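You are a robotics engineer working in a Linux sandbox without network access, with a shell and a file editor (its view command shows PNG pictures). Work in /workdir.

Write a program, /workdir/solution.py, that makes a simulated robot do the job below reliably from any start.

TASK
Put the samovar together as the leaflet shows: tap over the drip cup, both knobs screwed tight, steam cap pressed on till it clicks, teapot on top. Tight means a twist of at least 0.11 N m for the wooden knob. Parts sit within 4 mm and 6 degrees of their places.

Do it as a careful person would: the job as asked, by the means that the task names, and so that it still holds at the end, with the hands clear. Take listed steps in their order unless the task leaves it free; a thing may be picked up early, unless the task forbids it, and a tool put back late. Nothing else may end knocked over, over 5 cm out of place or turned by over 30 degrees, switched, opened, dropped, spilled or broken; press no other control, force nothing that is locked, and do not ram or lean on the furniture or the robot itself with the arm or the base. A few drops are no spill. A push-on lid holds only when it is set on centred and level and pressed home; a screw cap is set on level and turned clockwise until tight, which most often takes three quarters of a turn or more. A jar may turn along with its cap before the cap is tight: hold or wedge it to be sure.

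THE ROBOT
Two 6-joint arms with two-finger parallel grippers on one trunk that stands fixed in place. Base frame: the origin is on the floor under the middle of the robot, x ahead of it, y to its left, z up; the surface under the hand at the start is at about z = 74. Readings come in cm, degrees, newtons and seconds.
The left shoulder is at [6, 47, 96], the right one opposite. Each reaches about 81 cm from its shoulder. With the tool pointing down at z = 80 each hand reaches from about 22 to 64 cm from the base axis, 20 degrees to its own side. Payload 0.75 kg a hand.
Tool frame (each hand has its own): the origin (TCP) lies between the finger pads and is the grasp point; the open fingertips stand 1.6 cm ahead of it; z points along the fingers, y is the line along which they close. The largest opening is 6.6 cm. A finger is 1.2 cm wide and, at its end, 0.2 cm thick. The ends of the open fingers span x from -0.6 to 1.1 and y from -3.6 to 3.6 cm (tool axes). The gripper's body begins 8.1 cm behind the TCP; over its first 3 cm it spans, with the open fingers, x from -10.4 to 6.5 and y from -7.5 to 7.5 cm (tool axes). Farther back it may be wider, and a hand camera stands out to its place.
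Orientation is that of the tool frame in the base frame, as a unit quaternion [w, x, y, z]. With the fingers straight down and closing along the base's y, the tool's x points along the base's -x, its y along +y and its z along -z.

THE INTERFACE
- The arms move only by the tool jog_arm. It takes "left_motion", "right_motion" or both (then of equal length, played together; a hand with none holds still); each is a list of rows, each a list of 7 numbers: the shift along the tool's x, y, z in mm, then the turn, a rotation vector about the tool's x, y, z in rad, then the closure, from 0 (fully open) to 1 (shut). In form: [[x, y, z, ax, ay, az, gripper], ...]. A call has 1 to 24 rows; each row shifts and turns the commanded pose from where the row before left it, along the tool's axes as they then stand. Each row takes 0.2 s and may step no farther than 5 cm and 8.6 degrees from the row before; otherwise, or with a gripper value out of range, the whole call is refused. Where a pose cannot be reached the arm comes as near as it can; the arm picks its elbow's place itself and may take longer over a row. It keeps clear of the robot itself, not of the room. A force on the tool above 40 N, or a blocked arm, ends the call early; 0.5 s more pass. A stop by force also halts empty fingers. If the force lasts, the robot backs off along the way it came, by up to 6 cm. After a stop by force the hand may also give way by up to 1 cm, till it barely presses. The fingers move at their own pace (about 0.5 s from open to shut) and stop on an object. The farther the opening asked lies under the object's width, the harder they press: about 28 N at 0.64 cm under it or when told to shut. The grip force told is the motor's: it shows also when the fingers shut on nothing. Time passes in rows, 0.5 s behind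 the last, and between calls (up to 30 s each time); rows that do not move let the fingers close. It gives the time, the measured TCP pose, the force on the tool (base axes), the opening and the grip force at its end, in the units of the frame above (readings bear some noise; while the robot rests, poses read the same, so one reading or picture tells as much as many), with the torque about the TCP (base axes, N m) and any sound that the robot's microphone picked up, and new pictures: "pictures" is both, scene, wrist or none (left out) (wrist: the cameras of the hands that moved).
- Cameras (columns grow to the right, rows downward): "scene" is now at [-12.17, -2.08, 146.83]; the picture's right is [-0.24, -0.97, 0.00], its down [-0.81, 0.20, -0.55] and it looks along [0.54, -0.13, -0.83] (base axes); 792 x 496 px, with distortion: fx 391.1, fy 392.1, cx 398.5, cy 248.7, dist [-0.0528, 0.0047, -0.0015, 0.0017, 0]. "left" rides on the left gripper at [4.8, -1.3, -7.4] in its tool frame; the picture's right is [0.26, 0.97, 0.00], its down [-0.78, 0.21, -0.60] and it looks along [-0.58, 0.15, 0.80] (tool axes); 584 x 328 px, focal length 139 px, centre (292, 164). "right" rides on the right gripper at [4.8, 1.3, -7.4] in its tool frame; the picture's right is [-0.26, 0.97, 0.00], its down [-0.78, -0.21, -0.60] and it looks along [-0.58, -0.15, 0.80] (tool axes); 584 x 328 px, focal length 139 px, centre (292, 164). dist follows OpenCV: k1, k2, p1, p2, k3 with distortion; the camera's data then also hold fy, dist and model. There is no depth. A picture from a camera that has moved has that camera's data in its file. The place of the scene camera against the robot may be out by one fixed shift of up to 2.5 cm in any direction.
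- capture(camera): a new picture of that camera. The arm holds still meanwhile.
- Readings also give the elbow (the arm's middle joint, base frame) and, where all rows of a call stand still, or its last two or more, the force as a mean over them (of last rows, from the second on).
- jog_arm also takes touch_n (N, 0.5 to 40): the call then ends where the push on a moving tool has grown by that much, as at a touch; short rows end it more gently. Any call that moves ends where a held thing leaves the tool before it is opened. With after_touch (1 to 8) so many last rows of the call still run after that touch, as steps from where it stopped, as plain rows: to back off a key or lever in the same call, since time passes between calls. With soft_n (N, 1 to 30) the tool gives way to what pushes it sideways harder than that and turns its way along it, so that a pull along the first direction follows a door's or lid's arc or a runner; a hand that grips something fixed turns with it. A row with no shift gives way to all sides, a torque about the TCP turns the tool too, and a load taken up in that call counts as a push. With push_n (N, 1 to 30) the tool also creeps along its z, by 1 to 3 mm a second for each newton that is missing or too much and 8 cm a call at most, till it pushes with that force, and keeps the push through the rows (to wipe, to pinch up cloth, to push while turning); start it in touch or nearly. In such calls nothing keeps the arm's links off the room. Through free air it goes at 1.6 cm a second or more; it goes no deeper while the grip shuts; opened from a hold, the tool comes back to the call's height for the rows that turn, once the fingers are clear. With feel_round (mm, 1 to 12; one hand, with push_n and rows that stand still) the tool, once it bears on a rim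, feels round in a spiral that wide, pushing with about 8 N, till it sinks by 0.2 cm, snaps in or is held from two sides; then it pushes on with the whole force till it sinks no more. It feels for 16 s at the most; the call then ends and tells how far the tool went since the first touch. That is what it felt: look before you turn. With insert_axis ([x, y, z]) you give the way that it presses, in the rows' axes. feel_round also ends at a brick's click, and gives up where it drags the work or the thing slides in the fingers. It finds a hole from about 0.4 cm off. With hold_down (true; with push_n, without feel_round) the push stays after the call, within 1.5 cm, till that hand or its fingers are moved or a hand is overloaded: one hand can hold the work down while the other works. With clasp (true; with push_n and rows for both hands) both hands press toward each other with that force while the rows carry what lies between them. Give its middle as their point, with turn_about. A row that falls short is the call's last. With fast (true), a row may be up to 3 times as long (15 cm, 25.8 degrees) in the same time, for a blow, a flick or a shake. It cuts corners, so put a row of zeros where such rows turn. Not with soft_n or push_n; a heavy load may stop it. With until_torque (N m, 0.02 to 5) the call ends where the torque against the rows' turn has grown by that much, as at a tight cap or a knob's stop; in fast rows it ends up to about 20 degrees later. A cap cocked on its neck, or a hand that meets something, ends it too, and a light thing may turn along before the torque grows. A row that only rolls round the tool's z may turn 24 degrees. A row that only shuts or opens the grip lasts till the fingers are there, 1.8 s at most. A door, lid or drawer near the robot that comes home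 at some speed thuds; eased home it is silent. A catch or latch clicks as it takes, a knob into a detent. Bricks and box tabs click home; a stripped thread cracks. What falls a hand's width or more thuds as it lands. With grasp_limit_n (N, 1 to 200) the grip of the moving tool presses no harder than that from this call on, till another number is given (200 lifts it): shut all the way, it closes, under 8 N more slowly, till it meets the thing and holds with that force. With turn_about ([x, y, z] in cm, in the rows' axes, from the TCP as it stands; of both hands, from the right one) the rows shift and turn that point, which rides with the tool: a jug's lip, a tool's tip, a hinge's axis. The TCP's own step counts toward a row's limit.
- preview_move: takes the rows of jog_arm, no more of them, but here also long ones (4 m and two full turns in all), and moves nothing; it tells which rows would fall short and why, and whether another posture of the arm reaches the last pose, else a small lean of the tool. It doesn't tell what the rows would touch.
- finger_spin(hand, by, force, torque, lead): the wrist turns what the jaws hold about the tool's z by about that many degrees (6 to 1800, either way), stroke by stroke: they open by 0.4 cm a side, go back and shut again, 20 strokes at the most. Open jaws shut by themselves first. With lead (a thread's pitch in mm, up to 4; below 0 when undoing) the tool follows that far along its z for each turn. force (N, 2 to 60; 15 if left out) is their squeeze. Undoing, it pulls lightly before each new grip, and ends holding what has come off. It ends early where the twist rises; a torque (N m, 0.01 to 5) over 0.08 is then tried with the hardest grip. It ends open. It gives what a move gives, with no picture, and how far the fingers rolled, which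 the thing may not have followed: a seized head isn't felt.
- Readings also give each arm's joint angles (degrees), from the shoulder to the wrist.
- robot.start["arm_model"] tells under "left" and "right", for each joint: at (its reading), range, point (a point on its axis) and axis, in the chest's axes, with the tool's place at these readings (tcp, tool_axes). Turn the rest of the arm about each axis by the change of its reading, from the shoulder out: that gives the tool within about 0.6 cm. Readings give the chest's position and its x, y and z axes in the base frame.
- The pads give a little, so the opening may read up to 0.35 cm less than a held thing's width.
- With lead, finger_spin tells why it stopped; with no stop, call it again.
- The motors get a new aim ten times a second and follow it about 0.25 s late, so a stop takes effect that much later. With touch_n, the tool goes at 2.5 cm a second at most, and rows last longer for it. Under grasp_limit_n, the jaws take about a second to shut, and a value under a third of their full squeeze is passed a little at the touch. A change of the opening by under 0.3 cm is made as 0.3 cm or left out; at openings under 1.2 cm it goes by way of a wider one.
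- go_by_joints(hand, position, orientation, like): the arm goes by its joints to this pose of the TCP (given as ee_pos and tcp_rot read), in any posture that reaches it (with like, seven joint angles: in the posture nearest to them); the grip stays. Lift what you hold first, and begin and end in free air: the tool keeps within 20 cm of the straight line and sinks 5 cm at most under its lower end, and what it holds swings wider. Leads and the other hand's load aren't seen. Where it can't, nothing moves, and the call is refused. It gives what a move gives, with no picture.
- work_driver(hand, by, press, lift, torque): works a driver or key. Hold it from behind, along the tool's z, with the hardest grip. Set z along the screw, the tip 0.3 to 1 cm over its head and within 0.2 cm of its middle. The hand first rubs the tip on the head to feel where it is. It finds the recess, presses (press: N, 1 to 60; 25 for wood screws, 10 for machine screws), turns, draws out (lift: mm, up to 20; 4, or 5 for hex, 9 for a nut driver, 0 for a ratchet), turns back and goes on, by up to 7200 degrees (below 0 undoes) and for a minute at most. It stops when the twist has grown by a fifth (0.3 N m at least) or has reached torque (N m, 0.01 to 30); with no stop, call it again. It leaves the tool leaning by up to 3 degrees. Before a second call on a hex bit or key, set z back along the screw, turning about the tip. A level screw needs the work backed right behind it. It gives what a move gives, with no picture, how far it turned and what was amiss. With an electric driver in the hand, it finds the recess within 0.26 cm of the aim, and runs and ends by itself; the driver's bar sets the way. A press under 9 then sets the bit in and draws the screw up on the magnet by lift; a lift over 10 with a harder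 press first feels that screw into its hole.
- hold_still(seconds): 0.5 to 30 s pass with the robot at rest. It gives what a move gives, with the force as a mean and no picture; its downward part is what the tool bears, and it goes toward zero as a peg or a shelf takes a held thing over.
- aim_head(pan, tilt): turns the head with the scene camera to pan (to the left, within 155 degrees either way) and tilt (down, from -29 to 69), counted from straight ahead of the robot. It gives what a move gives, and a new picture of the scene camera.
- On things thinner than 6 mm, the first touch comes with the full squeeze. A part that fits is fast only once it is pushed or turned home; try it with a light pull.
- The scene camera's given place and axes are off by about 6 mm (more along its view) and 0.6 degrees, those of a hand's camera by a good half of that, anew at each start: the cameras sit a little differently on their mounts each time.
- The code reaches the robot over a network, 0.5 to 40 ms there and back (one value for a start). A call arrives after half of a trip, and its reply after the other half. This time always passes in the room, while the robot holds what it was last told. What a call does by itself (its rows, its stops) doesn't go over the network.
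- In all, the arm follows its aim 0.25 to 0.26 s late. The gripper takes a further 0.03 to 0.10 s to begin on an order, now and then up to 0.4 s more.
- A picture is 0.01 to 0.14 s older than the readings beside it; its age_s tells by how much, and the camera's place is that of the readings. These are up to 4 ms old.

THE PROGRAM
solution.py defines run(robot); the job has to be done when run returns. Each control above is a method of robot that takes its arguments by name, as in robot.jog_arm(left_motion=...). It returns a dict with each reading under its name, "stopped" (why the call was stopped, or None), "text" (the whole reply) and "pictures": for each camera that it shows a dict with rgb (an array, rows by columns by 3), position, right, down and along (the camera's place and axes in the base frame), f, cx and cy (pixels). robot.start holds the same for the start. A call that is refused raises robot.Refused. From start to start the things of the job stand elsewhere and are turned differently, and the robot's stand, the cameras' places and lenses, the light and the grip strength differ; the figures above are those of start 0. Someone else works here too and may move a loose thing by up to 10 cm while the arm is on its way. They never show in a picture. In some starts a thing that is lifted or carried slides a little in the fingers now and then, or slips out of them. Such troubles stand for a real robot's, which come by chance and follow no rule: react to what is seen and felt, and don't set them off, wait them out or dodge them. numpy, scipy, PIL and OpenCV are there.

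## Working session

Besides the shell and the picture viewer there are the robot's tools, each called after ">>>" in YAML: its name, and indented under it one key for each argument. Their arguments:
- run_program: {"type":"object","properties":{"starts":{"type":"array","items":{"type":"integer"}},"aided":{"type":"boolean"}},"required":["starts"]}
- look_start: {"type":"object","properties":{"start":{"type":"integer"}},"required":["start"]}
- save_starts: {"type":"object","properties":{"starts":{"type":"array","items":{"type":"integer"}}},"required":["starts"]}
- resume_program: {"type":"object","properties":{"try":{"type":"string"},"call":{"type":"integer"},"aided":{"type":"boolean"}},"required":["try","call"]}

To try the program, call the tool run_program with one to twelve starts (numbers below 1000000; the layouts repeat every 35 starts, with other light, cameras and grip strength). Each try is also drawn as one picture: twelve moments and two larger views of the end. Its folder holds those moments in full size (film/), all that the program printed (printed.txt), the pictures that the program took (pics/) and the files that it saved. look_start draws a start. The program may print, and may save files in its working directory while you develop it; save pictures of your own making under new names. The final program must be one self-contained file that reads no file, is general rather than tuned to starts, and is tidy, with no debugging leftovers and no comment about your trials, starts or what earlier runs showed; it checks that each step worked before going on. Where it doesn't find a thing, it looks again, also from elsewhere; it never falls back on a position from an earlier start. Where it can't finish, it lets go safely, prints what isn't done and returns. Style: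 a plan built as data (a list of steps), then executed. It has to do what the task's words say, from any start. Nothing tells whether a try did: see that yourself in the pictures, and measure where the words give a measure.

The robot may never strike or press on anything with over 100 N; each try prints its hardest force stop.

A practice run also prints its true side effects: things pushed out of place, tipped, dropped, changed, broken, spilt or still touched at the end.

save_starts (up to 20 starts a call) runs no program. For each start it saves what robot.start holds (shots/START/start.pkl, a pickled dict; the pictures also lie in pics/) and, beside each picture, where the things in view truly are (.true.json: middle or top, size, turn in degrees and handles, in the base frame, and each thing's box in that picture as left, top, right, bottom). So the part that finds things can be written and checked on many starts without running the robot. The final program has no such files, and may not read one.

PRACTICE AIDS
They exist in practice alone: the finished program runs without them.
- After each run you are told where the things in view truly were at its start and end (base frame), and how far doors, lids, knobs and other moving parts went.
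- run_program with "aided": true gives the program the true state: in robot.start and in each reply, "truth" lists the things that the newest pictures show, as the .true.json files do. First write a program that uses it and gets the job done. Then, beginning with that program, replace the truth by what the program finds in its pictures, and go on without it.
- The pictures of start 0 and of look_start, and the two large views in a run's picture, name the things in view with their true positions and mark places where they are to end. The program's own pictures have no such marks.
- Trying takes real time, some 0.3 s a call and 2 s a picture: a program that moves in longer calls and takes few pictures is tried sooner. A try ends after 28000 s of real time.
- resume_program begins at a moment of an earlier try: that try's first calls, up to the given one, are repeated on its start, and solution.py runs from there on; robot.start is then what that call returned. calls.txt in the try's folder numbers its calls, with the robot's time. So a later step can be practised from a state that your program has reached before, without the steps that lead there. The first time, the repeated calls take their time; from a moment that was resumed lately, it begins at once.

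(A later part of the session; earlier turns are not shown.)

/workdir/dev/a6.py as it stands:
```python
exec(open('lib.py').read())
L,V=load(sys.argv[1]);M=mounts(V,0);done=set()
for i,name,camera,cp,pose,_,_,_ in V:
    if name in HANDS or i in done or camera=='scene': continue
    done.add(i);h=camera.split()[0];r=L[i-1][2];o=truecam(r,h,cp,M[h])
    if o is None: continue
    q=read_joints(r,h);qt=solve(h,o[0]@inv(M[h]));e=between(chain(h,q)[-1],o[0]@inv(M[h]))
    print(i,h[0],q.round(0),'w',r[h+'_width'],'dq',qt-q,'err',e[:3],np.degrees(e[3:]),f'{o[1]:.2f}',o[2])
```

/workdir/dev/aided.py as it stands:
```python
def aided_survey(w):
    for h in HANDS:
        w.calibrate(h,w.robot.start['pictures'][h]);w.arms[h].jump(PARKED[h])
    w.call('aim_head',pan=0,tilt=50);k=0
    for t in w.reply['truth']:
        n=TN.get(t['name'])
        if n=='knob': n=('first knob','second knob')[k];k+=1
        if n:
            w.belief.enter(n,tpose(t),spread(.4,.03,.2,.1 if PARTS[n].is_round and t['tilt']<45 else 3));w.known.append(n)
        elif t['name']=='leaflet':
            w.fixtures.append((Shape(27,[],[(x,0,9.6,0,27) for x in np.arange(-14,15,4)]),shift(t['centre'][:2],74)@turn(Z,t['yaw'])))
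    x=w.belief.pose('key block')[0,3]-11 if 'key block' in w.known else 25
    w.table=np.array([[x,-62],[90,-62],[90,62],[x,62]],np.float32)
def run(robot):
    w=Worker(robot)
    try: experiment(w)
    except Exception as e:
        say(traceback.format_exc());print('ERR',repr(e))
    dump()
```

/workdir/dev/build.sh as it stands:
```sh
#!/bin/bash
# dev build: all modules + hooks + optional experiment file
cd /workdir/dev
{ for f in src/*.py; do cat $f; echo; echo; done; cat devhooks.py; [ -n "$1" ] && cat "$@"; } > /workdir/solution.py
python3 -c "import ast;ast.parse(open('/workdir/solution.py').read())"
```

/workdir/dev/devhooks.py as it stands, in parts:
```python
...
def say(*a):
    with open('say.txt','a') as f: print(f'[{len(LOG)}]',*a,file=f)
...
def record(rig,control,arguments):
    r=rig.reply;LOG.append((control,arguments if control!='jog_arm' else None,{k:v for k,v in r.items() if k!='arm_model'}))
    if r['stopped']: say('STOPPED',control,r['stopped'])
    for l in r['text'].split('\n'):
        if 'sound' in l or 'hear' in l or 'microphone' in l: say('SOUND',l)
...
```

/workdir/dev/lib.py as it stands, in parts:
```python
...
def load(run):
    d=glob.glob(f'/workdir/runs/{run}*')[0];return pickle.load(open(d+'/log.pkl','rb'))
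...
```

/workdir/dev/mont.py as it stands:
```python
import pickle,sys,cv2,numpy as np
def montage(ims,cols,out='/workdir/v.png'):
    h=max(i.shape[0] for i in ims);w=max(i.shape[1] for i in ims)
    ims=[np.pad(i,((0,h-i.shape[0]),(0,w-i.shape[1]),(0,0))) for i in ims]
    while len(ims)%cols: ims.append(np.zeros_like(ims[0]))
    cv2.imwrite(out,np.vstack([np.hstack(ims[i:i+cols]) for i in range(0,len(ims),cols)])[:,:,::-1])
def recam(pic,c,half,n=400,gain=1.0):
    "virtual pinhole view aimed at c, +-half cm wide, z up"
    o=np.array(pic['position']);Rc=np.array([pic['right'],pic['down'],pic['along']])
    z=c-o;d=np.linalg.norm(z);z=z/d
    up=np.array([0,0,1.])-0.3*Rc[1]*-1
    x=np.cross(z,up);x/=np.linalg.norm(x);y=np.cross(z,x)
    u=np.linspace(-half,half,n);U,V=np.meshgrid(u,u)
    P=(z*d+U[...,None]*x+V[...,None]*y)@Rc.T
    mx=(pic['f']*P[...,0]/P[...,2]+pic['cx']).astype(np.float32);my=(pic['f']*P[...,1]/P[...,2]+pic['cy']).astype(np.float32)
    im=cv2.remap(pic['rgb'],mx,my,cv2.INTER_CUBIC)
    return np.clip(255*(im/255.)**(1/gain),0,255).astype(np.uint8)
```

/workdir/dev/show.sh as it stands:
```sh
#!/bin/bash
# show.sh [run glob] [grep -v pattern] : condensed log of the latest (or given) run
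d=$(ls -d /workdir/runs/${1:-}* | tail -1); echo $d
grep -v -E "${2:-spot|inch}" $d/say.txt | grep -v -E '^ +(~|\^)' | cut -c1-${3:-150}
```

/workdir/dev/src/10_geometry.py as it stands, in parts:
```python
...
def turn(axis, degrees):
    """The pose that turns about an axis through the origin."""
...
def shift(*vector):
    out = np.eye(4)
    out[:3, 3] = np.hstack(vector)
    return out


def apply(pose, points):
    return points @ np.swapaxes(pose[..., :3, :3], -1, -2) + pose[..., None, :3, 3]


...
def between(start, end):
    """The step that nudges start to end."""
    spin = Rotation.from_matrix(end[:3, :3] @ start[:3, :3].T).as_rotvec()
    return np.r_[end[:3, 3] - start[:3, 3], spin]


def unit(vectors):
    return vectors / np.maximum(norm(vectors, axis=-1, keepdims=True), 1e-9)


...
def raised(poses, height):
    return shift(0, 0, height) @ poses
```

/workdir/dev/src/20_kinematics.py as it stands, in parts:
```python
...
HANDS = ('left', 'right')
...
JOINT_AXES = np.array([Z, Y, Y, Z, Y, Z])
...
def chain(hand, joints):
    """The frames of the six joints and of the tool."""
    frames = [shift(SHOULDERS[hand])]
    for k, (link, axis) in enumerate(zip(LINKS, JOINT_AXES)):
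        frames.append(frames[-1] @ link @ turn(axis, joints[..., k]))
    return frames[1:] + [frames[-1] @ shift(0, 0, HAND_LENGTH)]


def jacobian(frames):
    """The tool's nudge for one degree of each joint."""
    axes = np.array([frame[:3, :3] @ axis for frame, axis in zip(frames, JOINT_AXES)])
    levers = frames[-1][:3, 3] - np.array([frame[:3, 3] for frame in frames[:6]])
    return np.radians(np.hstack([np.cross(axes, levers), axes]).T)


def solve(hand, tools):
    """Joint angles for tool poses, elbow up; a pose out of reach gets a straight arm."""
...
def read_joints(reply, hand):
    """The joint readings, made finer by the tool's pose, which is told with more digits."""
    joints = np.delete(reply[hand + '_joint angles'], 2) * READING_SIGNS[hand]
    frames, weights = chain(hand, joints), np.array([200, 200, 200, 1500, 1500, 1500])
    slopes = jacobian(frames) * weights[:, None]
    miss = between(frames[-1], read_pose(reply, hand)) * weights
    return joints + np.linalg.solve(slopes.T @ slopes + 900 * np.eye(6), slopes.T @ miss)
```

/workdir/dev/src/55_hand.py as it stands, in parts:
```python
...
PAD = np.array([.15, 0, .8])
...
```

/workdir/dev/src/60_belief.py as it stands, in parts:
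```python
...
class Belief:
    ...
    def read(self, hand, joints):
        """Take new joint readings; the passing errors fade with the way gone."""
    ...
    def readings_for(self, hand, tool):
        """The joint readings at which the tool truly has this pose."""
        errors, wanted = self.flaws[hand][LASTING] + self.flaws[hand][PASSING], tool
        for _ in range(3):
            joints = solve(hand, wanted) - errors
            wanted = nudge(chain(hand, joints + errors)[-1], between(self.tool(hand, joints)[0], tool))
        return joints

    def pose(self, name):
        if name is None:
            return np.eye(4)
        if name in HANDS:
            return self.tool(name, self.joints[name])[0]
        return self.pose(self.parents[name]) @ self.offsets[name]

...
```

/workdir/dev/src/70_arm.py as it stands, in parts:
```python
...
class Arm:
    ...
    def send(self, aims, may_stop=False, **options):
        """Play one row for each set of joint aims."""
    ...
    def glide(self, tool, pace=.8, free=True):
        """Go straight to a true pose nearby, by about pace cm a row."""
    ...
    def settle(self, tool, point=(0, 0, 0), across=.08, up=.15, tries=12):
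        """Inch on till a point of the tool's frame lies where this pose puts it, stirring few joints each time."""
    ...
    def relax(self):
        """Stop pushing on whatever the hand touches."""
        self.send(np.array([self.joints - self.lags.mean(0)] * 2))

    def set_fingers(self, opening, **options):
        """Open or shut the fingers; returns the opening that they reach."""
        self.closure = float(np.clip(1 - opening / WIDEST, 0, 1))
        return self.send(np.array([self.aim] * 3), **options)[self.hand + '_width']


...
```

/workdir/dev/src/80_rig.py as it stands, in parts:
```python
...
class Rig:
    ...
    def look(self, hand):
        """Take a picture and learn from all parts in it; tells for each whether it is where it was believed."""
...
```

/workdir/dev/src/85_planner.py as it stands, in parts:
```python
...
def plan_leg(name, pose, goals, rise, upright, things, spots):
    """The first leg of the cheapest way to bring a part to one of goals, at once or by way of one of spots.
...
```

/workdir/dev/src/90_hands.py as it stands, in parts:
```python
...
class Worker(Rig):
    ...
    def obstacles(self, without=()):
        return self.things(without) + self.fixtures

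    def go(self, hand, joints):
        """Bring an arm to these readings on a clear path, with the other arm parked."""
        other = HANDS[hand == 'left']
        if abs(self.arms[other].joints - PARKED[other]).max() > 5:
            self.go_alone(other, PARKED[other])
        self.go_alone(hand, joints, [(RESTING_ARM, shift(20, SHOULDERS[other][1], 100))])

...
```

```bash
cd /workdir/dev && cat > calls.py <<'E'
exec(open('lib.py').read())
L,V=load(sys.argv[1]);h=sys.argv[2];a,b=int(sys.argv[3]),int(sys.argv[4])
for i,(c,arg,r) in list(enumerate(L,1))[a-1:b]:
    if c!='capture': print(i,c,r['time'],r[h+'_ee_pos'],read_joints(r,h).round(1),'F',r[h+'_contact_force'],r[h+'_wrist_torque'],'w',r[h+'_width'],r[h+'_grasp_force'],(r['stopped'] or '')[:60])
E
python3 calls.py 014 right 11 18; echo; python3 calls.py 012 left 11 31; ls ../runs/014_start2/film
```

```text
11 jog_arm 22.6 [56.25, -6.36, 81.99] [  42.9   52.5   57.4  -18.6   44.6 -145.7] F [1.6, 2.3, -0.6] [-0.03, 0.02, 0.0] w 2.59 0.1 
12 jog_arm 23.9 [56.21, -6.34, 79.58] [  42.9   54.6   58.1  -19.5   41.8 -144.1] F [1.2, 0.2, 1.4] [-0.04, 0.05, -0.04] w 2.59 0.1 
13 jog_arm 24.9 [56.09, -6.41, 79.46] [  43.    54.6   58.2  -19.4   42.  -144. ] F [-2.5, -1.7, 0.2] [0.03, -0.05, 0.0] w 2.59 0.1 
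14 jog_arm 26.2 [55.82, -6.0, 79.46] [  43.4   54.7   58.2  -19.3   41.9 -143.3] F [-0.1, 0.7, 0.5] [0.13, 0.25, 0.01] w 1.29 30.4 
15 jog_arm 27.8 [55.29, -6.47, 79.54] [  43.3   54.4   57.8  -17.9   44.9 -143.3] F [6.3, 4.1, -6.2] [0.24, -0.11, -0.08] w 1.29 29.9 
16 jog_arm 29.3 [55.25, -6.5, 79.58] [  43.4   54.4   57.7  -18.    45.3 -143.4] F [6.3, 6.5, -8.4] [0.36, 0.19, -0.19] w 1.29 29.9 
17 jog_arm 30.9 [55.36, -6.44, 79.85] [  43.4   54.4   57.2  -18.1   45.6 -145.6] F [6.7, 8.7, -14.4] [0.07, 0.16, -0.19] w 1.29 30.0 
18 jog_arm 32.3 [55.34, -6.6, 79.62] [  43.2   54.4   57.6  -17.7   45.3 -144.8] F [-0.5, -1.4, -5.2] [0.3, 0.03, 0.03] w 1.29 29.0 stopped in row 5 (right hand): the arm was blocked; the comm

11 jog_arm 19.9 [43.21, 3.63, 79.88] [-46.8  50.5  60.8  -8.2  62.5  57.3] F [1.0, -0.3, 0.4] [0.05, 0.04, 0.01] w 2.6 0.0 
12 jog_arm 20.8 [43.21, 3.63, 79.88] [-46.8  50.5  60.8  -8.2  62.5  57.3] F [1.2, -0.7, -0.2] [-0.01, 0.05, 0.03] w 2.6 0.1 
13 jog_arm 22.2 [43.23, 3.59, 80.09] [-46.9  50.3  60.8  -8.1  62.7  57.4] F [2.3, -2.0, 0.2] [0.05, 0.04, -0.05] w 0.53 33.0 
14 jog_arm 23.9 [42.57, 4.36, 80.63] [-46.9  50.4  59.4  -7.6  67.6  56.8] F [1.5, -2.0, -14.8] [-0.14, 0.05, -0.02] w 0.53 33.1 
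16 jog_arm 25.8 [38.85, 4.16, 80.15] [-51.   45.6  69.4  -4.8  61.7  56.7] F [9.5, -5.5, -7.3] [0.04, -0.09, 0.24] w 0.56 33.1 
18 jog_arm 27.4 [37.19, 2.73, 80.19] [-53.5  46.2  68.2  -4.2  62.7  56.6] F [-2.0, 4.5, -8.0] [-0.06, -0.2, 0.14] w 0.56 33.7 
20 jog_arm 28.4 [36.4, 2.07, 80.3] [-54.5  46.2  67.9  -4.2  62.8  56.8] F [-2.0, 3.6, -11.9] [0.07, 0.17, 0.08] w 0.53 33.2 
21 jog_arm 29.3 [36.46, 1.99, 80.41] [-54.5  46.2  67.7  -4.2  62.8  57.5] F [-3.1, 3.2, -14.4] [0.11, 0.31, -0.01] w 0.53 33.0 
22 jog_arm 30.3 [36.7, 2.05, 80.41] [-54.4  46.2  67.7  -3.8  62.6  57.1] F [-2.4, 1.8, -14.1] [0.17, 0.38, 0.0] w 0.56 32.6 
23 jog_arm 31.2 [37.12, 2.0, 80.63] [-54.1  46.2  67.2  -3.8  62.7  56.9] F [-2.7, 3.5, -15.0] [0.04, 0.3, 0.0] w 0.56 32.5 
24 jog_arm 32.1 [37.11, 2.16, 80.62] [-54.1  46.2  67.2  -3.4  63.   56.5] F [0.0, 0.3, -13.5] [-0.01, 0.26, 0.0] w 0.56 32.8 
25 jog_arm 33.0 [36.97, 2.29, 80.21] [-54.   46.3  67.9  -4.1  62.4  57.3] F [-1.1, 1.2, -3.8] [0.35, 0.0, 0.1] w 0.53 32.5 
26 jog_arm 33.9 [37.14, 2.0, 80.22] [-54.1  46.7  67.2  -3.9  62.2  56.9] F [-6.0, 6.3, -1.3] [0.12, 0.23, 0.02] w 0.53 33.0 
27 jog_arm 35.0 [37.16, 1.99, 80.21] [-54.   46.5  67.6  -3.9  61.7  57. ] F [-3.0, 4.9, 14.8] [0.44, 0.38, 0.02] w 0.53 32.9 
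28 jog_arm 36.0 [37.15, 1.99, 80.22] [-54.1  46.5  67.6  -3.9  61.7  56.9] F [0.2, 1.0, 4.7] [0.04, 0.19, -0.03] w 0.53 32.6 
29 jog_arm 37.3 [37.14, 2.02, 80.08] [-54.   46.5  67.8  -3.9  61.4  56.9] F [1.9, -2.4, 0.0] [0.09, 0.04, -0.02] w 1.64 0.0 
30 jog_arm 40.0 [37.06, 2.1, 84.3] [-54.1  43.   65.8  -3.7  67.3  56.7] F [-0.1, -0.6, -3.1] [-0.05, -0.04, 0.0] w 1.64 0.0 
00_0s.png
01_5s.png
02_5s.png
03_12s.png
04_12s.png
05_17s.png
06_17s.png
07_23s.png
08_23s.png
09_28s.png
10_28s.png
11_32s.png
```

View /workdir/runs/014_start2/film.png

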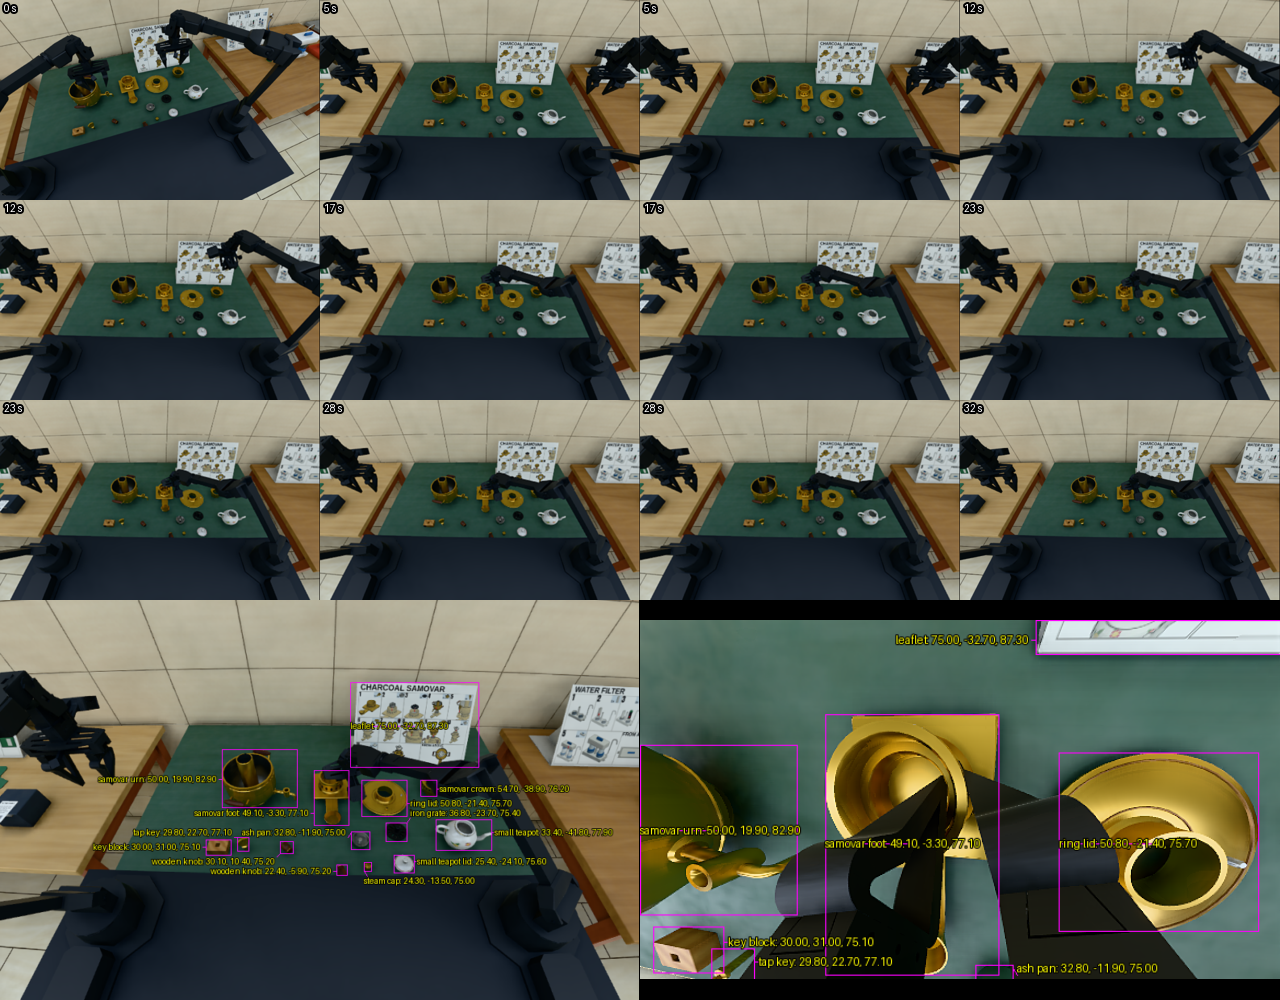

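```bash
cd /workdir/dev && python3 - <<'E'
p='devhooks.py';s=open(p).read()
s=s.replace("{k:v for k,v in r.items() if k!='arm_model'}))","{**{k:v for k,v in r.items() if k!='arm_model'},'aims':{h:a.aim for h,a in getattr(rig,'arms',{}).items()}}))")
open(p,'w').write(s)
E
cat > e7.py <<'E'
def experiment(w):
    aided_survey(w);B=w.belief;name='foot'
    leg=plan_leg(name,B.pose(name),(shift(40,0,74)@turn(Z,-90))[None],3,False,w.obstacles([name]),[])
    arm,grips=w.arms[leg.hand],leg.grips;h=leg.hand
    tool=lambda z=0:raised(B.pose(name)@leg.grip,z)
    arm.set_fingers(grips.opening);w.go(h,B.readings_for(h,tool(5)));w.look(h);arm.glide(tool(2.5));w.look(h);arm.settle(tool(2.5),PAD,.15,.3);arm.glide(tool(.1));arm.settle(tool(),PAD,.15);arm.relax();arm.set_fingers(0)
    T0=chain(h,arm.joints)[-1];sag=arm.lags.mean(0);say('sag',sag,arm.joints)
    def cmd(d,n=4):
        q=solve(h,shift(d)@T0)-sag;r=arm.send(np.vstack([np.linspace(arm.aim,q,n+1)[1:],[q]*3]),may_stop=True)
        F=np.r_[r.get(h+'_mean force',r[h+'_contact_force']),np.array(r[h+'_wrist_torque'])*100];tau=np.degrees(jacobian(chain(h,arm.joints))).T@F/100
        say(np.array(d),'at',between(T0,chain(h,arm.joints)[-1])*[1,1,1,57,57,57],'lag',arm.joints-q-sag,'F',F[:3],'tau',tau)
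        return r['stopped']
    for z in (1,2,3,4,5,6,7,8):
        if cmd([0,0,z]): break
    cmd([0,0,3.])
    d=np.r_[[40,0]-B.pose(name)[:2,3],0]
    for s in np.arange(2,norm(d)+2,2): cmd(unit(d)*s+Z*3)
    cmd(d);arm.set_fingers(2.6);arm.glide(raised(arm.tool,5))
E
./build.sh aided.py e7.py
```

```text
(no output)
```

>>> run_program:
  starts: [2]
  aided: true

```text
start 2: the program ran to its end; ended at 64 s after 33 calls; force stops 0; side effects: none; picture: runs/015_start2/film.png
truly, at the start (base frame, cm): samovar foot middle [49.6, -2.6, 77.1], turned -88.0 degrees; ash pan middle [32.8, -11.9, 75.0], turned 178.0 degrees; iron grate middle [36.8, -23.7, 75.4], turned -104.0 degrees; samovar urn middle [50.0, 19.9, 82.9], turned -12.0 degrees; ring lid middle [50.8, -21.4, 75.7], turned -88.0 degrees; samovar crown middle [54.7, -38.9, 76.2], turned -33.0 degrees; small teapot middle [33.4, -41.8, 77.9], turned -105.0 degrees; small teapot lid middle [25.4, -24.1, 75.6], turned 157.0 degrees; tap key middle [29.8, 22.7, 77.1], turned 121.0 degrees; wooden knob middle [22.4, -5.9, 75.2], turned -169.0 degrees; wooden knob middle [30.1, 10.4, 75.2], turned 43.0 degrees; steam cap middle [24.3, -13.5, 75.0], turned 35.0 degrees; key block middle [30.0, 31.0, 75.1], turned -90.0 degrees
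truly, at the end (base frame, cm): samovar foot middle [34.2, -0.3, 77.1], turned -87.0 degrees; ash pan middle [32.8, -11.9, 75.0], turned 178.0 degrees; iron grate middle [36.8, -23.7, 75.4], turned -104.0 degrees; samovar urn middle [50.0, 19.9, 82.9], turned -12.0 degrees; ring lid middle [50.8, -21.4, 75.7], turned -88.0 degrees; samovar crown middle [54.7, -38.9, 76.2], turned -33.0 degrees; small teapot middle [33.4, -41.8, 77.9], turned -105.0 degrees; small teapot lid middle [25.4, -24.1, 75.6], turned 157.0 degrees; tap key middle [29.8, 22.7, 77.1], turned 121.0 degrees; wooden knob middle [22.4, -5.9, 75.2], turned -169.0 degrees; wooden knob middle [30.1, 10.4, 75.2], turned 43.0 degrees; steam cap middle [24.3, -13.5, 75.0], turned 35.0 degrees; key block middle [30.0, 31.0, 75.1], turned -90.0 degrees; leaflet middle [75.0, -32.7, 87.3], turned -91.0 degrees
```

```bash
/workdir/dev/show.sh "" "spot|inch" 220
```

```text
/workdir/runs/015_start2
[13] sag [ 0.04  1.1   0.66 -0.14 -0.15 -0.02] [  43.35   54.71   58.21  -19.42   41.7  -143.52]
[14] [0 0 1] at [-0.18 -0.17  0.03 -0.16  1.01 -0.79] lag [-0.06  0.95 -0.26  0.41  0.3   0.56] F [ 1.09  0.83 -3.49] tau [-0.05  1.83  0.68  0.25 -0.16  0.12]
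[15] [0 0 2] at [-0.26 -0.32  0.05 -0.45  1.48 -1.13] lag [-0.1   1.84 -0.2   0.25 -0.01  1.08] F [ 3.89  3.31 -6.18] tau [-0.02  2.94  0.58  0.26 -0.6   0.15]
[16] [0 0 3] at [-0.44 -0.48  0.06 -0.72  2.14 -1.53] lag [-0.12  2.6   0.08  0.26 -0.28  1.6 ] F [ 7.07  6.22 -8.21] tau [ 0.1   3.49  0.02  0.32 -1.27  0.21]
[17] [0 0 4] at [-0.63 -0.75  0.07 -1.28  3.   -1.96] lag [-0.18  3.33  0.33  0.32 -0.16  1.96] F [ 5.18  4.48 -8.91] tau [-0.12  4.25  0.9   0.45 -0.84  0.34]
[18] [0 0 5] at [-0.78 -0.91  0.08 -1.78  3.57 -2.07] lag [-0.19  4.09  0.62  0.23 -0.42  2.18] F [ 8.97  8.01 -8.35] tau [ 0.13  3.   -0.85  0.3  -1.88  0.3 ]
[19] [0 0 6] at [-0.97 -1.11  0.1  -2.4   4.43 -2.45] lag [-0.21  4.88  0.75  0.28 -0.19  2.49] F [  9.16   7.99 -11.91] tau [ 0.03  5.21  0.36  0.45 -1.71  0.32]
[20] [0 0 7] at [-1.11 -1.3   0.2  -3.12  5.07 -2.35] lag [-0.25  5.54  1.01  0.28 -0.19  2.34] F [  9.15   8.13 -13.93] tau [ 0.11  6.54  1.12  0.54 -1.55  0.29]
[21] [0 0 8] at [-1.18 -1.36  0.52 -3.93  5.56 -1.86] lag [-0.23  6.2   0.9   0.3   0.06  1.71] F [ 10.     8.47 -15.72] tau [-0.04  7.59  1.56  0.45 -1.6   0.23]
[22] [0. 0. 3.] at [-0.41 -0.79  0.23 -2.12  2.32 -0.03] lag [-0.32  2.44 -0.12  0.47  0.72 -0.75] F [ 4.65  2.62 -7.57] tau [-0.37  3.99  1.23  0.24 -0.42 -0.07]
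[23] [-1.98  0.31  3.  ] at [-1.46 -1.25  0.16 -1.02  2.17 -2.79] lag [-1.38  2.76 -0.38  0.25  0.24  1.42] F [ 9.08  5.66 -7.84] tau [-1.04  3.16 -0.43  0.15 -1.26  0.26]
[24] [-3.95  0.62  3.  ] at [-3.28 -1.16  0.21 -1.21  2.2  -3.14] lag [-1.61  2.73 -0.33  0.22  0.41  1.49] F [ 8.45  4.48 -8.17] tau [-1.5   3.43 -0.12  0.16 -1.02  0.32]
[25] [-5.93  0.93  3.  ] at [-5.54 -0.48  0.23 -1.24  2.15 -2.82] lag [-1.18  2.74 -0.28  0.22  0.36  1.62] F [ 7.77  5.08 -8.5 ] tau [-1.1   3.53 -0.12  0.24 -1.05  0.31]
[26] [-7.9   1.24  3.  ] at [-7.68 -0.04  0.32 -1.41  2.02 -2.52] lag [-0.95  2.61 -0.08  0.11  0.34  1.6 ] F [ 6.9   5.04 -9.06] tau [-0.92  3.94  0.22  0.33 -0.87  0.31]
[27] [-9.88  1.55  3.  ] at [-9.51  0.25  0.37 -1.33  2.24 -2.83] lag [-1.15  2.73 -0.4   0.69  0.54  1.27] F [ 6.68  5.57 -9.93] tau [-0.72  4.27  0.29  0.3  -0.93  0.27]
[28] [-11.85   1.86   3.  ] at [-11.56   0.63   0.52  -1.64   2.06  -2.45] lag [-1.01  2.59 -0.34  0.64  0.67  0.95] F [ 5.78  5.   -9.96] tau [-0.7   4.43  0.63  0.29 -0.7   0.23]
[29] [-13.83   2.17   3.  ] at [-13.25   0.97   0.92  -1.68   1.57  -2.26] lag [-1.16  2.35 -0.53  0.44  0.77  0.61] F [  5.16   3.7  -10.42] tau [-1.    4.96  1.33  0.26 -0.31  0.15]
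[30] [-15.81   2.48   3.  ] at [-15.4    1.39   0.91  -1.47   1.59  -2.31] lag [-0.98  2.26 -0.26  0.48  0.49  0.97] F [  4.79   4.53 -10.21] tau [-0.68  4.68  1.03  0.34 -0.47  0.18]
[31] [-15.57   2.44   0.  ] at [-15.1    2.23   0.9   -0.27  -0.35  -0.37] lag [-0.4  -0.81 -0.44  0.41  1.2  -0.96] F [-2.79 -5.75  4.59] tau [-0.72 -1.35  0.97 -0.12  1.11 -0.13]
```

```bash
cd /workdir/dev && cat > a7.py <<'E'
exec(open('lib.py').read())
def grav(h,q):
    f=chain(h,q);O=np.array([x[:3,3] for x in f]);A=np.array([x[:3,:3]@a for x,a in zip(f,JOINT_AXES)])
    pts=[(apply(f[1],np.array([[0,0,20.]]))[0],1),(apply(f[1],np.array([[6,0,0.]]))[0],1),(apply(f[2],np.array([[0,0,20.]]))[0],2),(O[4],2),(apply(f[5],np.array([[0,0,10.]]))[0],5)]
    return np.array([[np.cross(p-O[j],-Z)@A[j]/100*(j<=k) for p,k in pts] for j in range(6)])
D=[]
for s in (10,16,3):
    for tag,q,r,st,t,F in pickle.load(open(f'/workdir/runs/009_start{s}/log.pkl','rb')):
        for h in HANDS: D.append((s,h,r[h],r[h]-q,np.r_[F[h],np.nan,np.nan,np.nan]))
L,V=load('015')
E2=[]
for i in range(5,len(L)-1):
    c,_,r=L[i]
    if c=='jog_arm' and L[i+1][0]!='go_by_joints':
        h='right';q=read_joints(r,h);aim=L[i+1][2]['aims'][h];F=np.r_[r[h+'_contact_force'],np.array(r[h+'_wrist_torque'])*100]
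        E2.append((q,q-aim,np.degrees(jacobian(chain(h,q))).T@F/100))
for j in range(6):
    A=np.array([[e[1][j],1,grav('right',e[0])[j,3]+.5*grav('right',e[0])[j,4]] for e in E2]);y=np.array([e[2][j] for e in E2]);p=np.linalg.lstsq(A,y,rcond=None)[0];print(j,p,(y-A@p).std())
# forces in free air: F = J^-T (K lag - G m)
for s in (10,16,3):
  for h in HANDS:
    d=[x for x in D if x[0]==s and x[1]==h];A=[];y=[]
    for _,_,q,lag,F in d:
        Ji=inv(np.degrees(jacobian(chain(h,q))).T)[:3]*100
        A.append(np.c_[Ji*lag,-Ji@grav(h,q)]);y.append(F[:3])
    A=np.vstack(A);y=np.concatenate(y);p=np.linalg.solve(A.T@A+np.eye(11)*.01,A.T@y);print(s,h,p,(y-A@p).std())
E
python3 a7.py
```

```text
0 [0.97 0.07 0.  ] 0.29931429912049384
1 [  1.19   8.59 -11.67] 1.0475235535797343
2 [  0.46   4.93 -11.5 ] 0.7570835481059592
3 [  0.3    0.67 -45.94] 0.1743883247515112
4 [  1.86  -2.89 129.34] 0.5109679307431548
5 [0.13 0.04 0.  ] 0.04539534624141897
10 left [ 0.19  0.91 -0.03 -0.17  0.01 -0.06  2.48 11.28  3.95 -1.54 -1.54] 1.2063149707328007
10 right [ 0.16  0.99 -0.03 -0.79  0.3  -0.04  2.45 12.67  4.26 -1.74 -1.74] 1.0502792730562571
16 left [ 0.09  0.8   0.25 -0.63 -0.37 -0.06  0.76  7.32  2.29 -0.76 -0.76] 1.0739471537517107
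16 right [ 0.16  0.71  0.41  0.04 -0.44 -0.08  0.37  3.74  1.25 -0.25 -0.25] 0.9907976288916918
3 left [-0.    0.69  0.45  0.24 -0.52 -0.02  0.2   3.55  1.1  -0.27 -0.27] 1.1214417827747802
3 right [ 0.12  0.63  0.57  0.07 -0.73 -0.08 -0.27  2.24  0.67  0.09  0.09] 0.9301786161823674
```

```bash
cd /workdir; ls dev dev/src; wc -l dev/src/*.py dev/*.py
```

```text
dev:
a1.py
a2.py
a3.py
a4.py
a5.py
a6.py
a7.py
aided.py
base0.py
build.sh
c1.py
c2.py
c3.py
c4.py
c5.py
cal.py
calls.py
devhooks.py
e1.py
e2.py
e3.py
e4.py
e5.py
e6.py
e7.py
err.pkl
f1.py
f2.py
f3.py
lib.py
m1.py
m2.py
m3.py
m4.py
m5.py
m6.py
mont.py
pnp.py
s1.py
show.sh
src

dev/src:
00_head.py
10_geometry.py
20_kinematics.py
30_marks.py
40_vision.py
50_parts.py
55_hand.py
60_belief.py
65_room.py
70_arm.py
75_grips.py
80_rig.py
85_planner.py
90_hands.py
     9 dev/src/00_head.py
    63 dev/src/10_geometry.py
    60 dev/src/20_kinematics.py
    73 dev/src/30_marks.py
   147 dev/src/40_vision.py
   100 dev/src/50_parts.py
    38 dev/src/55_hand.py
   110 dev/src/60_belief.py
    69 dev/src/65_room.py
   120 dev/src/70_arm.py
    40 dev/src/75_grips.py
    78 dev/src/80_rig.py
    58 dev/src/85_planner.py
   147 dev/src/90_hands.py
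    21 dev/a1.py
    15 dev/a2.py
    13 dev/a3.py
    30 dev/a4.py
    11 dev/a5.py
     8 dev/a6.py
    26 dev/a7.py
    19 dev/aided.py
    91 dev/base0.py
     7 dev/c1.py
    22 dev/c2.py
    34 dev/c3.py
    31 dev/c4.py
    13 dev/c5.py
   109 dev/cal.py
     4 dev/calls.py
    44 dev/devhooks.py
    32 dev/e1.py
    37 dev/e2.py
    23 dev/e3.py
    46 dev/e4.py
    32 dev/e5.py
    27 dev/e6.py
    18 dev/e7.py
    25 dev/f1.py
    17 dev/f2.py
    59 dev/f3.py
    30 dev/lib.py
    12 dev/m1.py
    12 dev/m2.py
    11 dev/m3.py
     6 dev/m4.py
     9 dev/m5.py
    13 dev/m6.py
    17 dev/mont.py
    36 dev/pnp.py
    12 dev/s1.py
  2084 total
```

```bash
cd /workdir/dev; cat src/00_head.py src/10_geometry.py src/20_kinematics.py src/30_marks.py
```

```text
import itertools
from collections import namedtuple

import cv2
import numpy as np
from numpy.linalg import inv, norm
from scipy.spatial.transform import Rotation


# ---------------------------------------------------------------- geometry
# Lengths are in cm. A pose is a 4 x 4 matrix; most helpers also take stacks of them.

X, Y, Z = np.eye(3)


def turn(axis, degrees):
    """The pose that turns about an axis through the origin."""
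    degrees = np.asarray(degrees, float)
    vectors = np.radians(degrees).reshape(-1, 1) * axis
    out = np.tile(np.eye(4), (len(vectors), 1, 1))
    out[:, :3, :3] = Rotation.from_rotvec(vectors).as_matrix()
    return out.reshape(degrees.shape + (4, 4))


def shift(*vector):
    out = np.eye(4)
    out[:3, 3] = np.hstack(vector)
    return out


def apply(pose, points):
    return points @ np.swapaxes(pose[..., :3, :3], -1, -2) + pose[..., None, :3, 3]


def nudge(pose, step):
    """Shift a pose by step[:3] and turn it about its origin by step[3:] (rad), in base axes."""
    out = pose.copy()
    out[:3, :3] = Rotation.from_rotvec(step[3:]).as_matrix() @ pose[:3, :3]
    out[:3, 3] += step[:3]
    return out


def between(start, end):
    """The step that nudges start to end."""
    spin = Rotation.from_matrix(end[:3, :3] @ start[:3, :3].T).as_rotvec()
    return np.r_[end[:3, 3] - start[:3, 3], spin]


def unit(vectors):
    return vectors / np.maximum(norm(vectors, axis=-1, keepdims=True), 1e-9)


def wrap(degrees):
    return (degrees + 180) % 360 - 180


def heading(vector):
    return np.degrees(np.arctan2(vector[..., 1], vector[..., 0]))


def lean(pose):
    """Degrees between a pose's z and the vertical."""
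    return np.degrees(np.arccos(np.clip(pose[2, 2], -1, 1)))


def spread(across, up, tilt, yaw):
    """The covariance of a nudge, from its standard deviations in cm and degrees."""
    return np.diag(np.r_[across, across, up, np.radians([tilt, tilt, yaw])] ** 2)


def raised(poses, height):
    return shift(0, 0, height) @ poses
# ---------------------------------------------------------------- kinematics
# Joint angles are in degrees, counted alike for both arms.

HANDS = ('left', 'right')
SHOULDERS = {'left': np.array([6, 47, 96.]), 'right': np.array([6, -47, 96.])}
READING_SIGNS = {'left': np.array([-1, 1, 1, -1, 1, -1]), 'right': np.ones(6)}
JOINT_AXES = np.array([Z, Y, Y, Z, Y, Z])
UPPER_ARM, FOREARM, HAND_LENGTH = np.array([5.955, 0, 30]), 30, 19.97
LINKS = [shift(0, 0, 0), shift(0, 0, 0), shift(UPPER_ARM), shift(0, 0, FOREARM), shift(0, 0, 0), shift(0, 0, 0)]
LOWEST, HIGHEST = np.array([-100, -70, 22, -100, 12, -165]), np.array([100, 66, 165, 100, 120, 165])
JOINT_SWEEP = np.array([.9, .9, .7, .3, .35, .15])  # cm of the hand for a degree
DOWN = np.diag([-1., 1, -1, 1])


def chain(hand, joints):
    """The frames of the six joints and of the tool."""
    frames = [shift(SHOULDERS[hand])]
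    for k, (link, axis) in enumerate(zip(LINKS, JOINT_AXES)):
        frames.append(frames[-1] @ link @ turn(axis, joints[..., k]))
    return frames[1:] + [frames[-1] @ shift(0, 0, HAND_LENGTH)]


def jacobian(frames):
    """The tool's nudge for one degree of each joint."""
    axes = np.array([frame[:3, :3] @ axis for frame, axis in zip(frames, JOINT_AXES)])
    levers = frames[-1][:3, 3] - np.array([frame[:3, 3] for frame in frames[:6]])
    return np.radians(np.hstack([np.cross(axes, levers), axes]).T)


def solve(hand, tools):
    """Joint angles for tool poses, elbow up; a pose out of reach gets a straight arm."""
    wrist = tools[..., :3, 3] - HAND_LENGTH * tools[..., :3, 2] - SHOULDERS[hand]
    upper, crook = norm(UPPER_ARM), np.arctan2(UPPER_ARM[0], UPPER_ARM[2])
    bend = np.arccos(np.clip(((wrist ** 2).sum(-1) - upper ** 2 - FOREARM ** 2) / (2 * upper * FOREARM), -1, 1))
    pitch = (np.arctan2(norm(wrist[..., :2], axis=-1), wrist[..., 2]) - crook
             - np.arctan2(FOREARM * np.sin(bend), upper + FOREARM * np.cos(bend)))
    waist, shoulder, elbow = heading(wrist), np.degrees(pitch), np.degrees(bend + crook)
    rest = turn(Y, -shoulder - elbow) @ turn(Z, -waist) @ tools
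    return np.stack([waist, shoulder, elbow, heading(rest[..., :2, 2]), np.degrees(np.arccos(np.clip(rest[..., 2, 2], -1, 1))),
                     heading(rest[..., 2, :2] * [-1, 1])], -1)


def leeway(joints):
    """Degrees to the nearest limit of the working range."""
    return np.minimum(joints - LOWEST, HIGHEST - joints).min(-1)


def read_pose(reply, hand):
    pose = shift(reply[hand + '_ee_pos'])
    pose[:3, :3] = Rotation.from_quat(np.roll(reply[hand + '_tcp_rot'], -1)).as_matrix()
    return pose


def read_joints(reply, hand):
    """The joint readings, made finer by the tool's pose, which is told with more digits."""
    joints = np.delete(reply[hand + '_joint angles'], 2) * READING_SIGNS[hand]
    frames, weights = chain(hand, joints), np.array([200, 200, 200, 1500, 1500, 1500])
    slopes = jacobian(frames) * weights[:, None]
    miss = between(frames[-1], read_pose(reply, hand)) * weights
    return joints + np.linalg.solve(slopes.T @ slopes + 900 * np.eye(6), slopes.T @ miss)
# ---------------------------------------------------------------- marks
# A mark is a run of points on a part's edge. Each row holds a point, the edge's direction, the way
# outward across it, the side from which it shows, and the tint in which the inside exceeds the outside.

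BRIGHT, DARK, WARM, COOL, LINE, GLINT = range(6)
TINTS = np.array([[.4, .4, .2], [-.2, -.6, -.2], [.9, -.4, -.5], [-.9, .4, .5], [.4, .4, .2], [-.3, -.3, -.4]])


def mark(points, along, outward, facing, tint):
    columns = [np.broadcast_to(column, points.shape) for column in (points, along, outward, facing)]
    return np.hstack(columns + [np.full((len(points), 1), tint)])


def ring(radius, z, tint, side=0, at=(0, 0)):
    """A level circle, seen all round (side 0) or only on its near (1) or far (-1) side."""
    angles = np.linspace(0, 2 * np.pi, int(16 + 10 * radius), endpoint=False)
    out = np.c_[np.cos(angles), np.sin(angles), 0 * angles]
    return mark(out * radius + [*at, z], np.cross(Z, out), out, side * out if side else Z, tint)


def line(start, end, outward, tint, facing=(0, 0, 0), pitch=.4):
    start, end = np.array(start, float), np.array(end, float)
    count = int(np.ceil(norm(end - start) / pitch)) + 1
    points = np.linspace(start, end, count + 2)[1:-1]
    return mark(points, unit(end - start), np.array(outward, float), np.array(facing, float), tint)


def outline(profile, tint, eye, frame=np.eye(4), ends=True):
    """The outline of a body turned from (radius, z) points, rising, about the z of frame."""
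    eye = apply(inv(frame), eye[None])[0]
    rows, faces = [np.zeros((0, 13))], [(0, -1)]
    for (r0, z0), (r1, z1) in zip(profile, profile[1:]):
        flare = (r1 - r0) / (z1 - z0)
        faces.append((1, -flare))
        cosine = (r0 + flare * (eye[2] - z0)) / max(np.hypot(*eye[:2]), 1e-6)
        if abs(cosine) < .97:
            for angle in np.arctan2(eye[1], eye[0]) + np.array([1, -1]) * np.arccos(cosine):
                out = np.array([np.cos(angle), np.sin(angle), 0])
                rows.append(line(out * r0 + Z * z0, out * r1 + Z * z1, out - flare * Z, tint, pitch=.2 + r0 / 12))
    faces.append((0, 1))
    for (radius, z), below, above in list(zip(profile, faces, faces[1:]))[slice(None) if ends else slice(1, -1)]:
        if below[0] * above[1] > below[1] * above[0]:
            edge = ring(radius, z, tint)
            normals = [unit(edge[:, 6:9] * out + Z * up) for out, up in (below, above)]
            shown = [((eye - edge[:, :3]) * normal).sum(1) > 0 for normal in normals]
            edge[:, 6:9], edge[:, 9:12] = normals[0] + normals[1], 0
            rows.append(edge[shown[0] != shown[1]])
    rows = np.vstack(rows)
    rows[:, :12] = (rows[:, :12].reshape(-1, 3) @ frame[:3, :3].T).reshape(-1, 12)
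    rows[:, :3] += frame[:3, 3]
    return rows


def rod(start, end, radius, tint, eye):
    """The two flanks of a round rod."""
    start, end = np.array(start, float), np.array(end, float)
    side = unit(np.cross(end - start, eye - start))
    return np.vstack([line(start + radius * out, end + radius * out, out, tint) for out in (side, -side)])


def hidden(points, eye, drums):
    """Which points lie behind or in upright drums (x, y, radius, bottom, top) as seen from eye."""
    out = np.zeros(len(points), bool)
    ray = eye - points
    rise = np.where(abs(ray[:, 2]) < 1e-6, 1e-6, ray[:, 2])
    flat = np.maximum((ray[:, :2] ** 2).sum(1), 1e-9)
    for x, y, radius, bottom, top in drums:
        cuts = (np.array([[bottom], [top]]) - points[:, 2]) / rise
        first, last = np.maximum(cuts.min(0), 0), np.minimum(cuts.max(0), 1)
        offset = points[:, :2] - (x, y)
        nearest = np.clip(-(offset * ray[:, :2]).sum(1) / flat, first, np.maximum(first, last))
        out |= (first < last) & (norm(offset + nearest[:, None] * ray[:, :2], axis=1) < radius)
    return out
```

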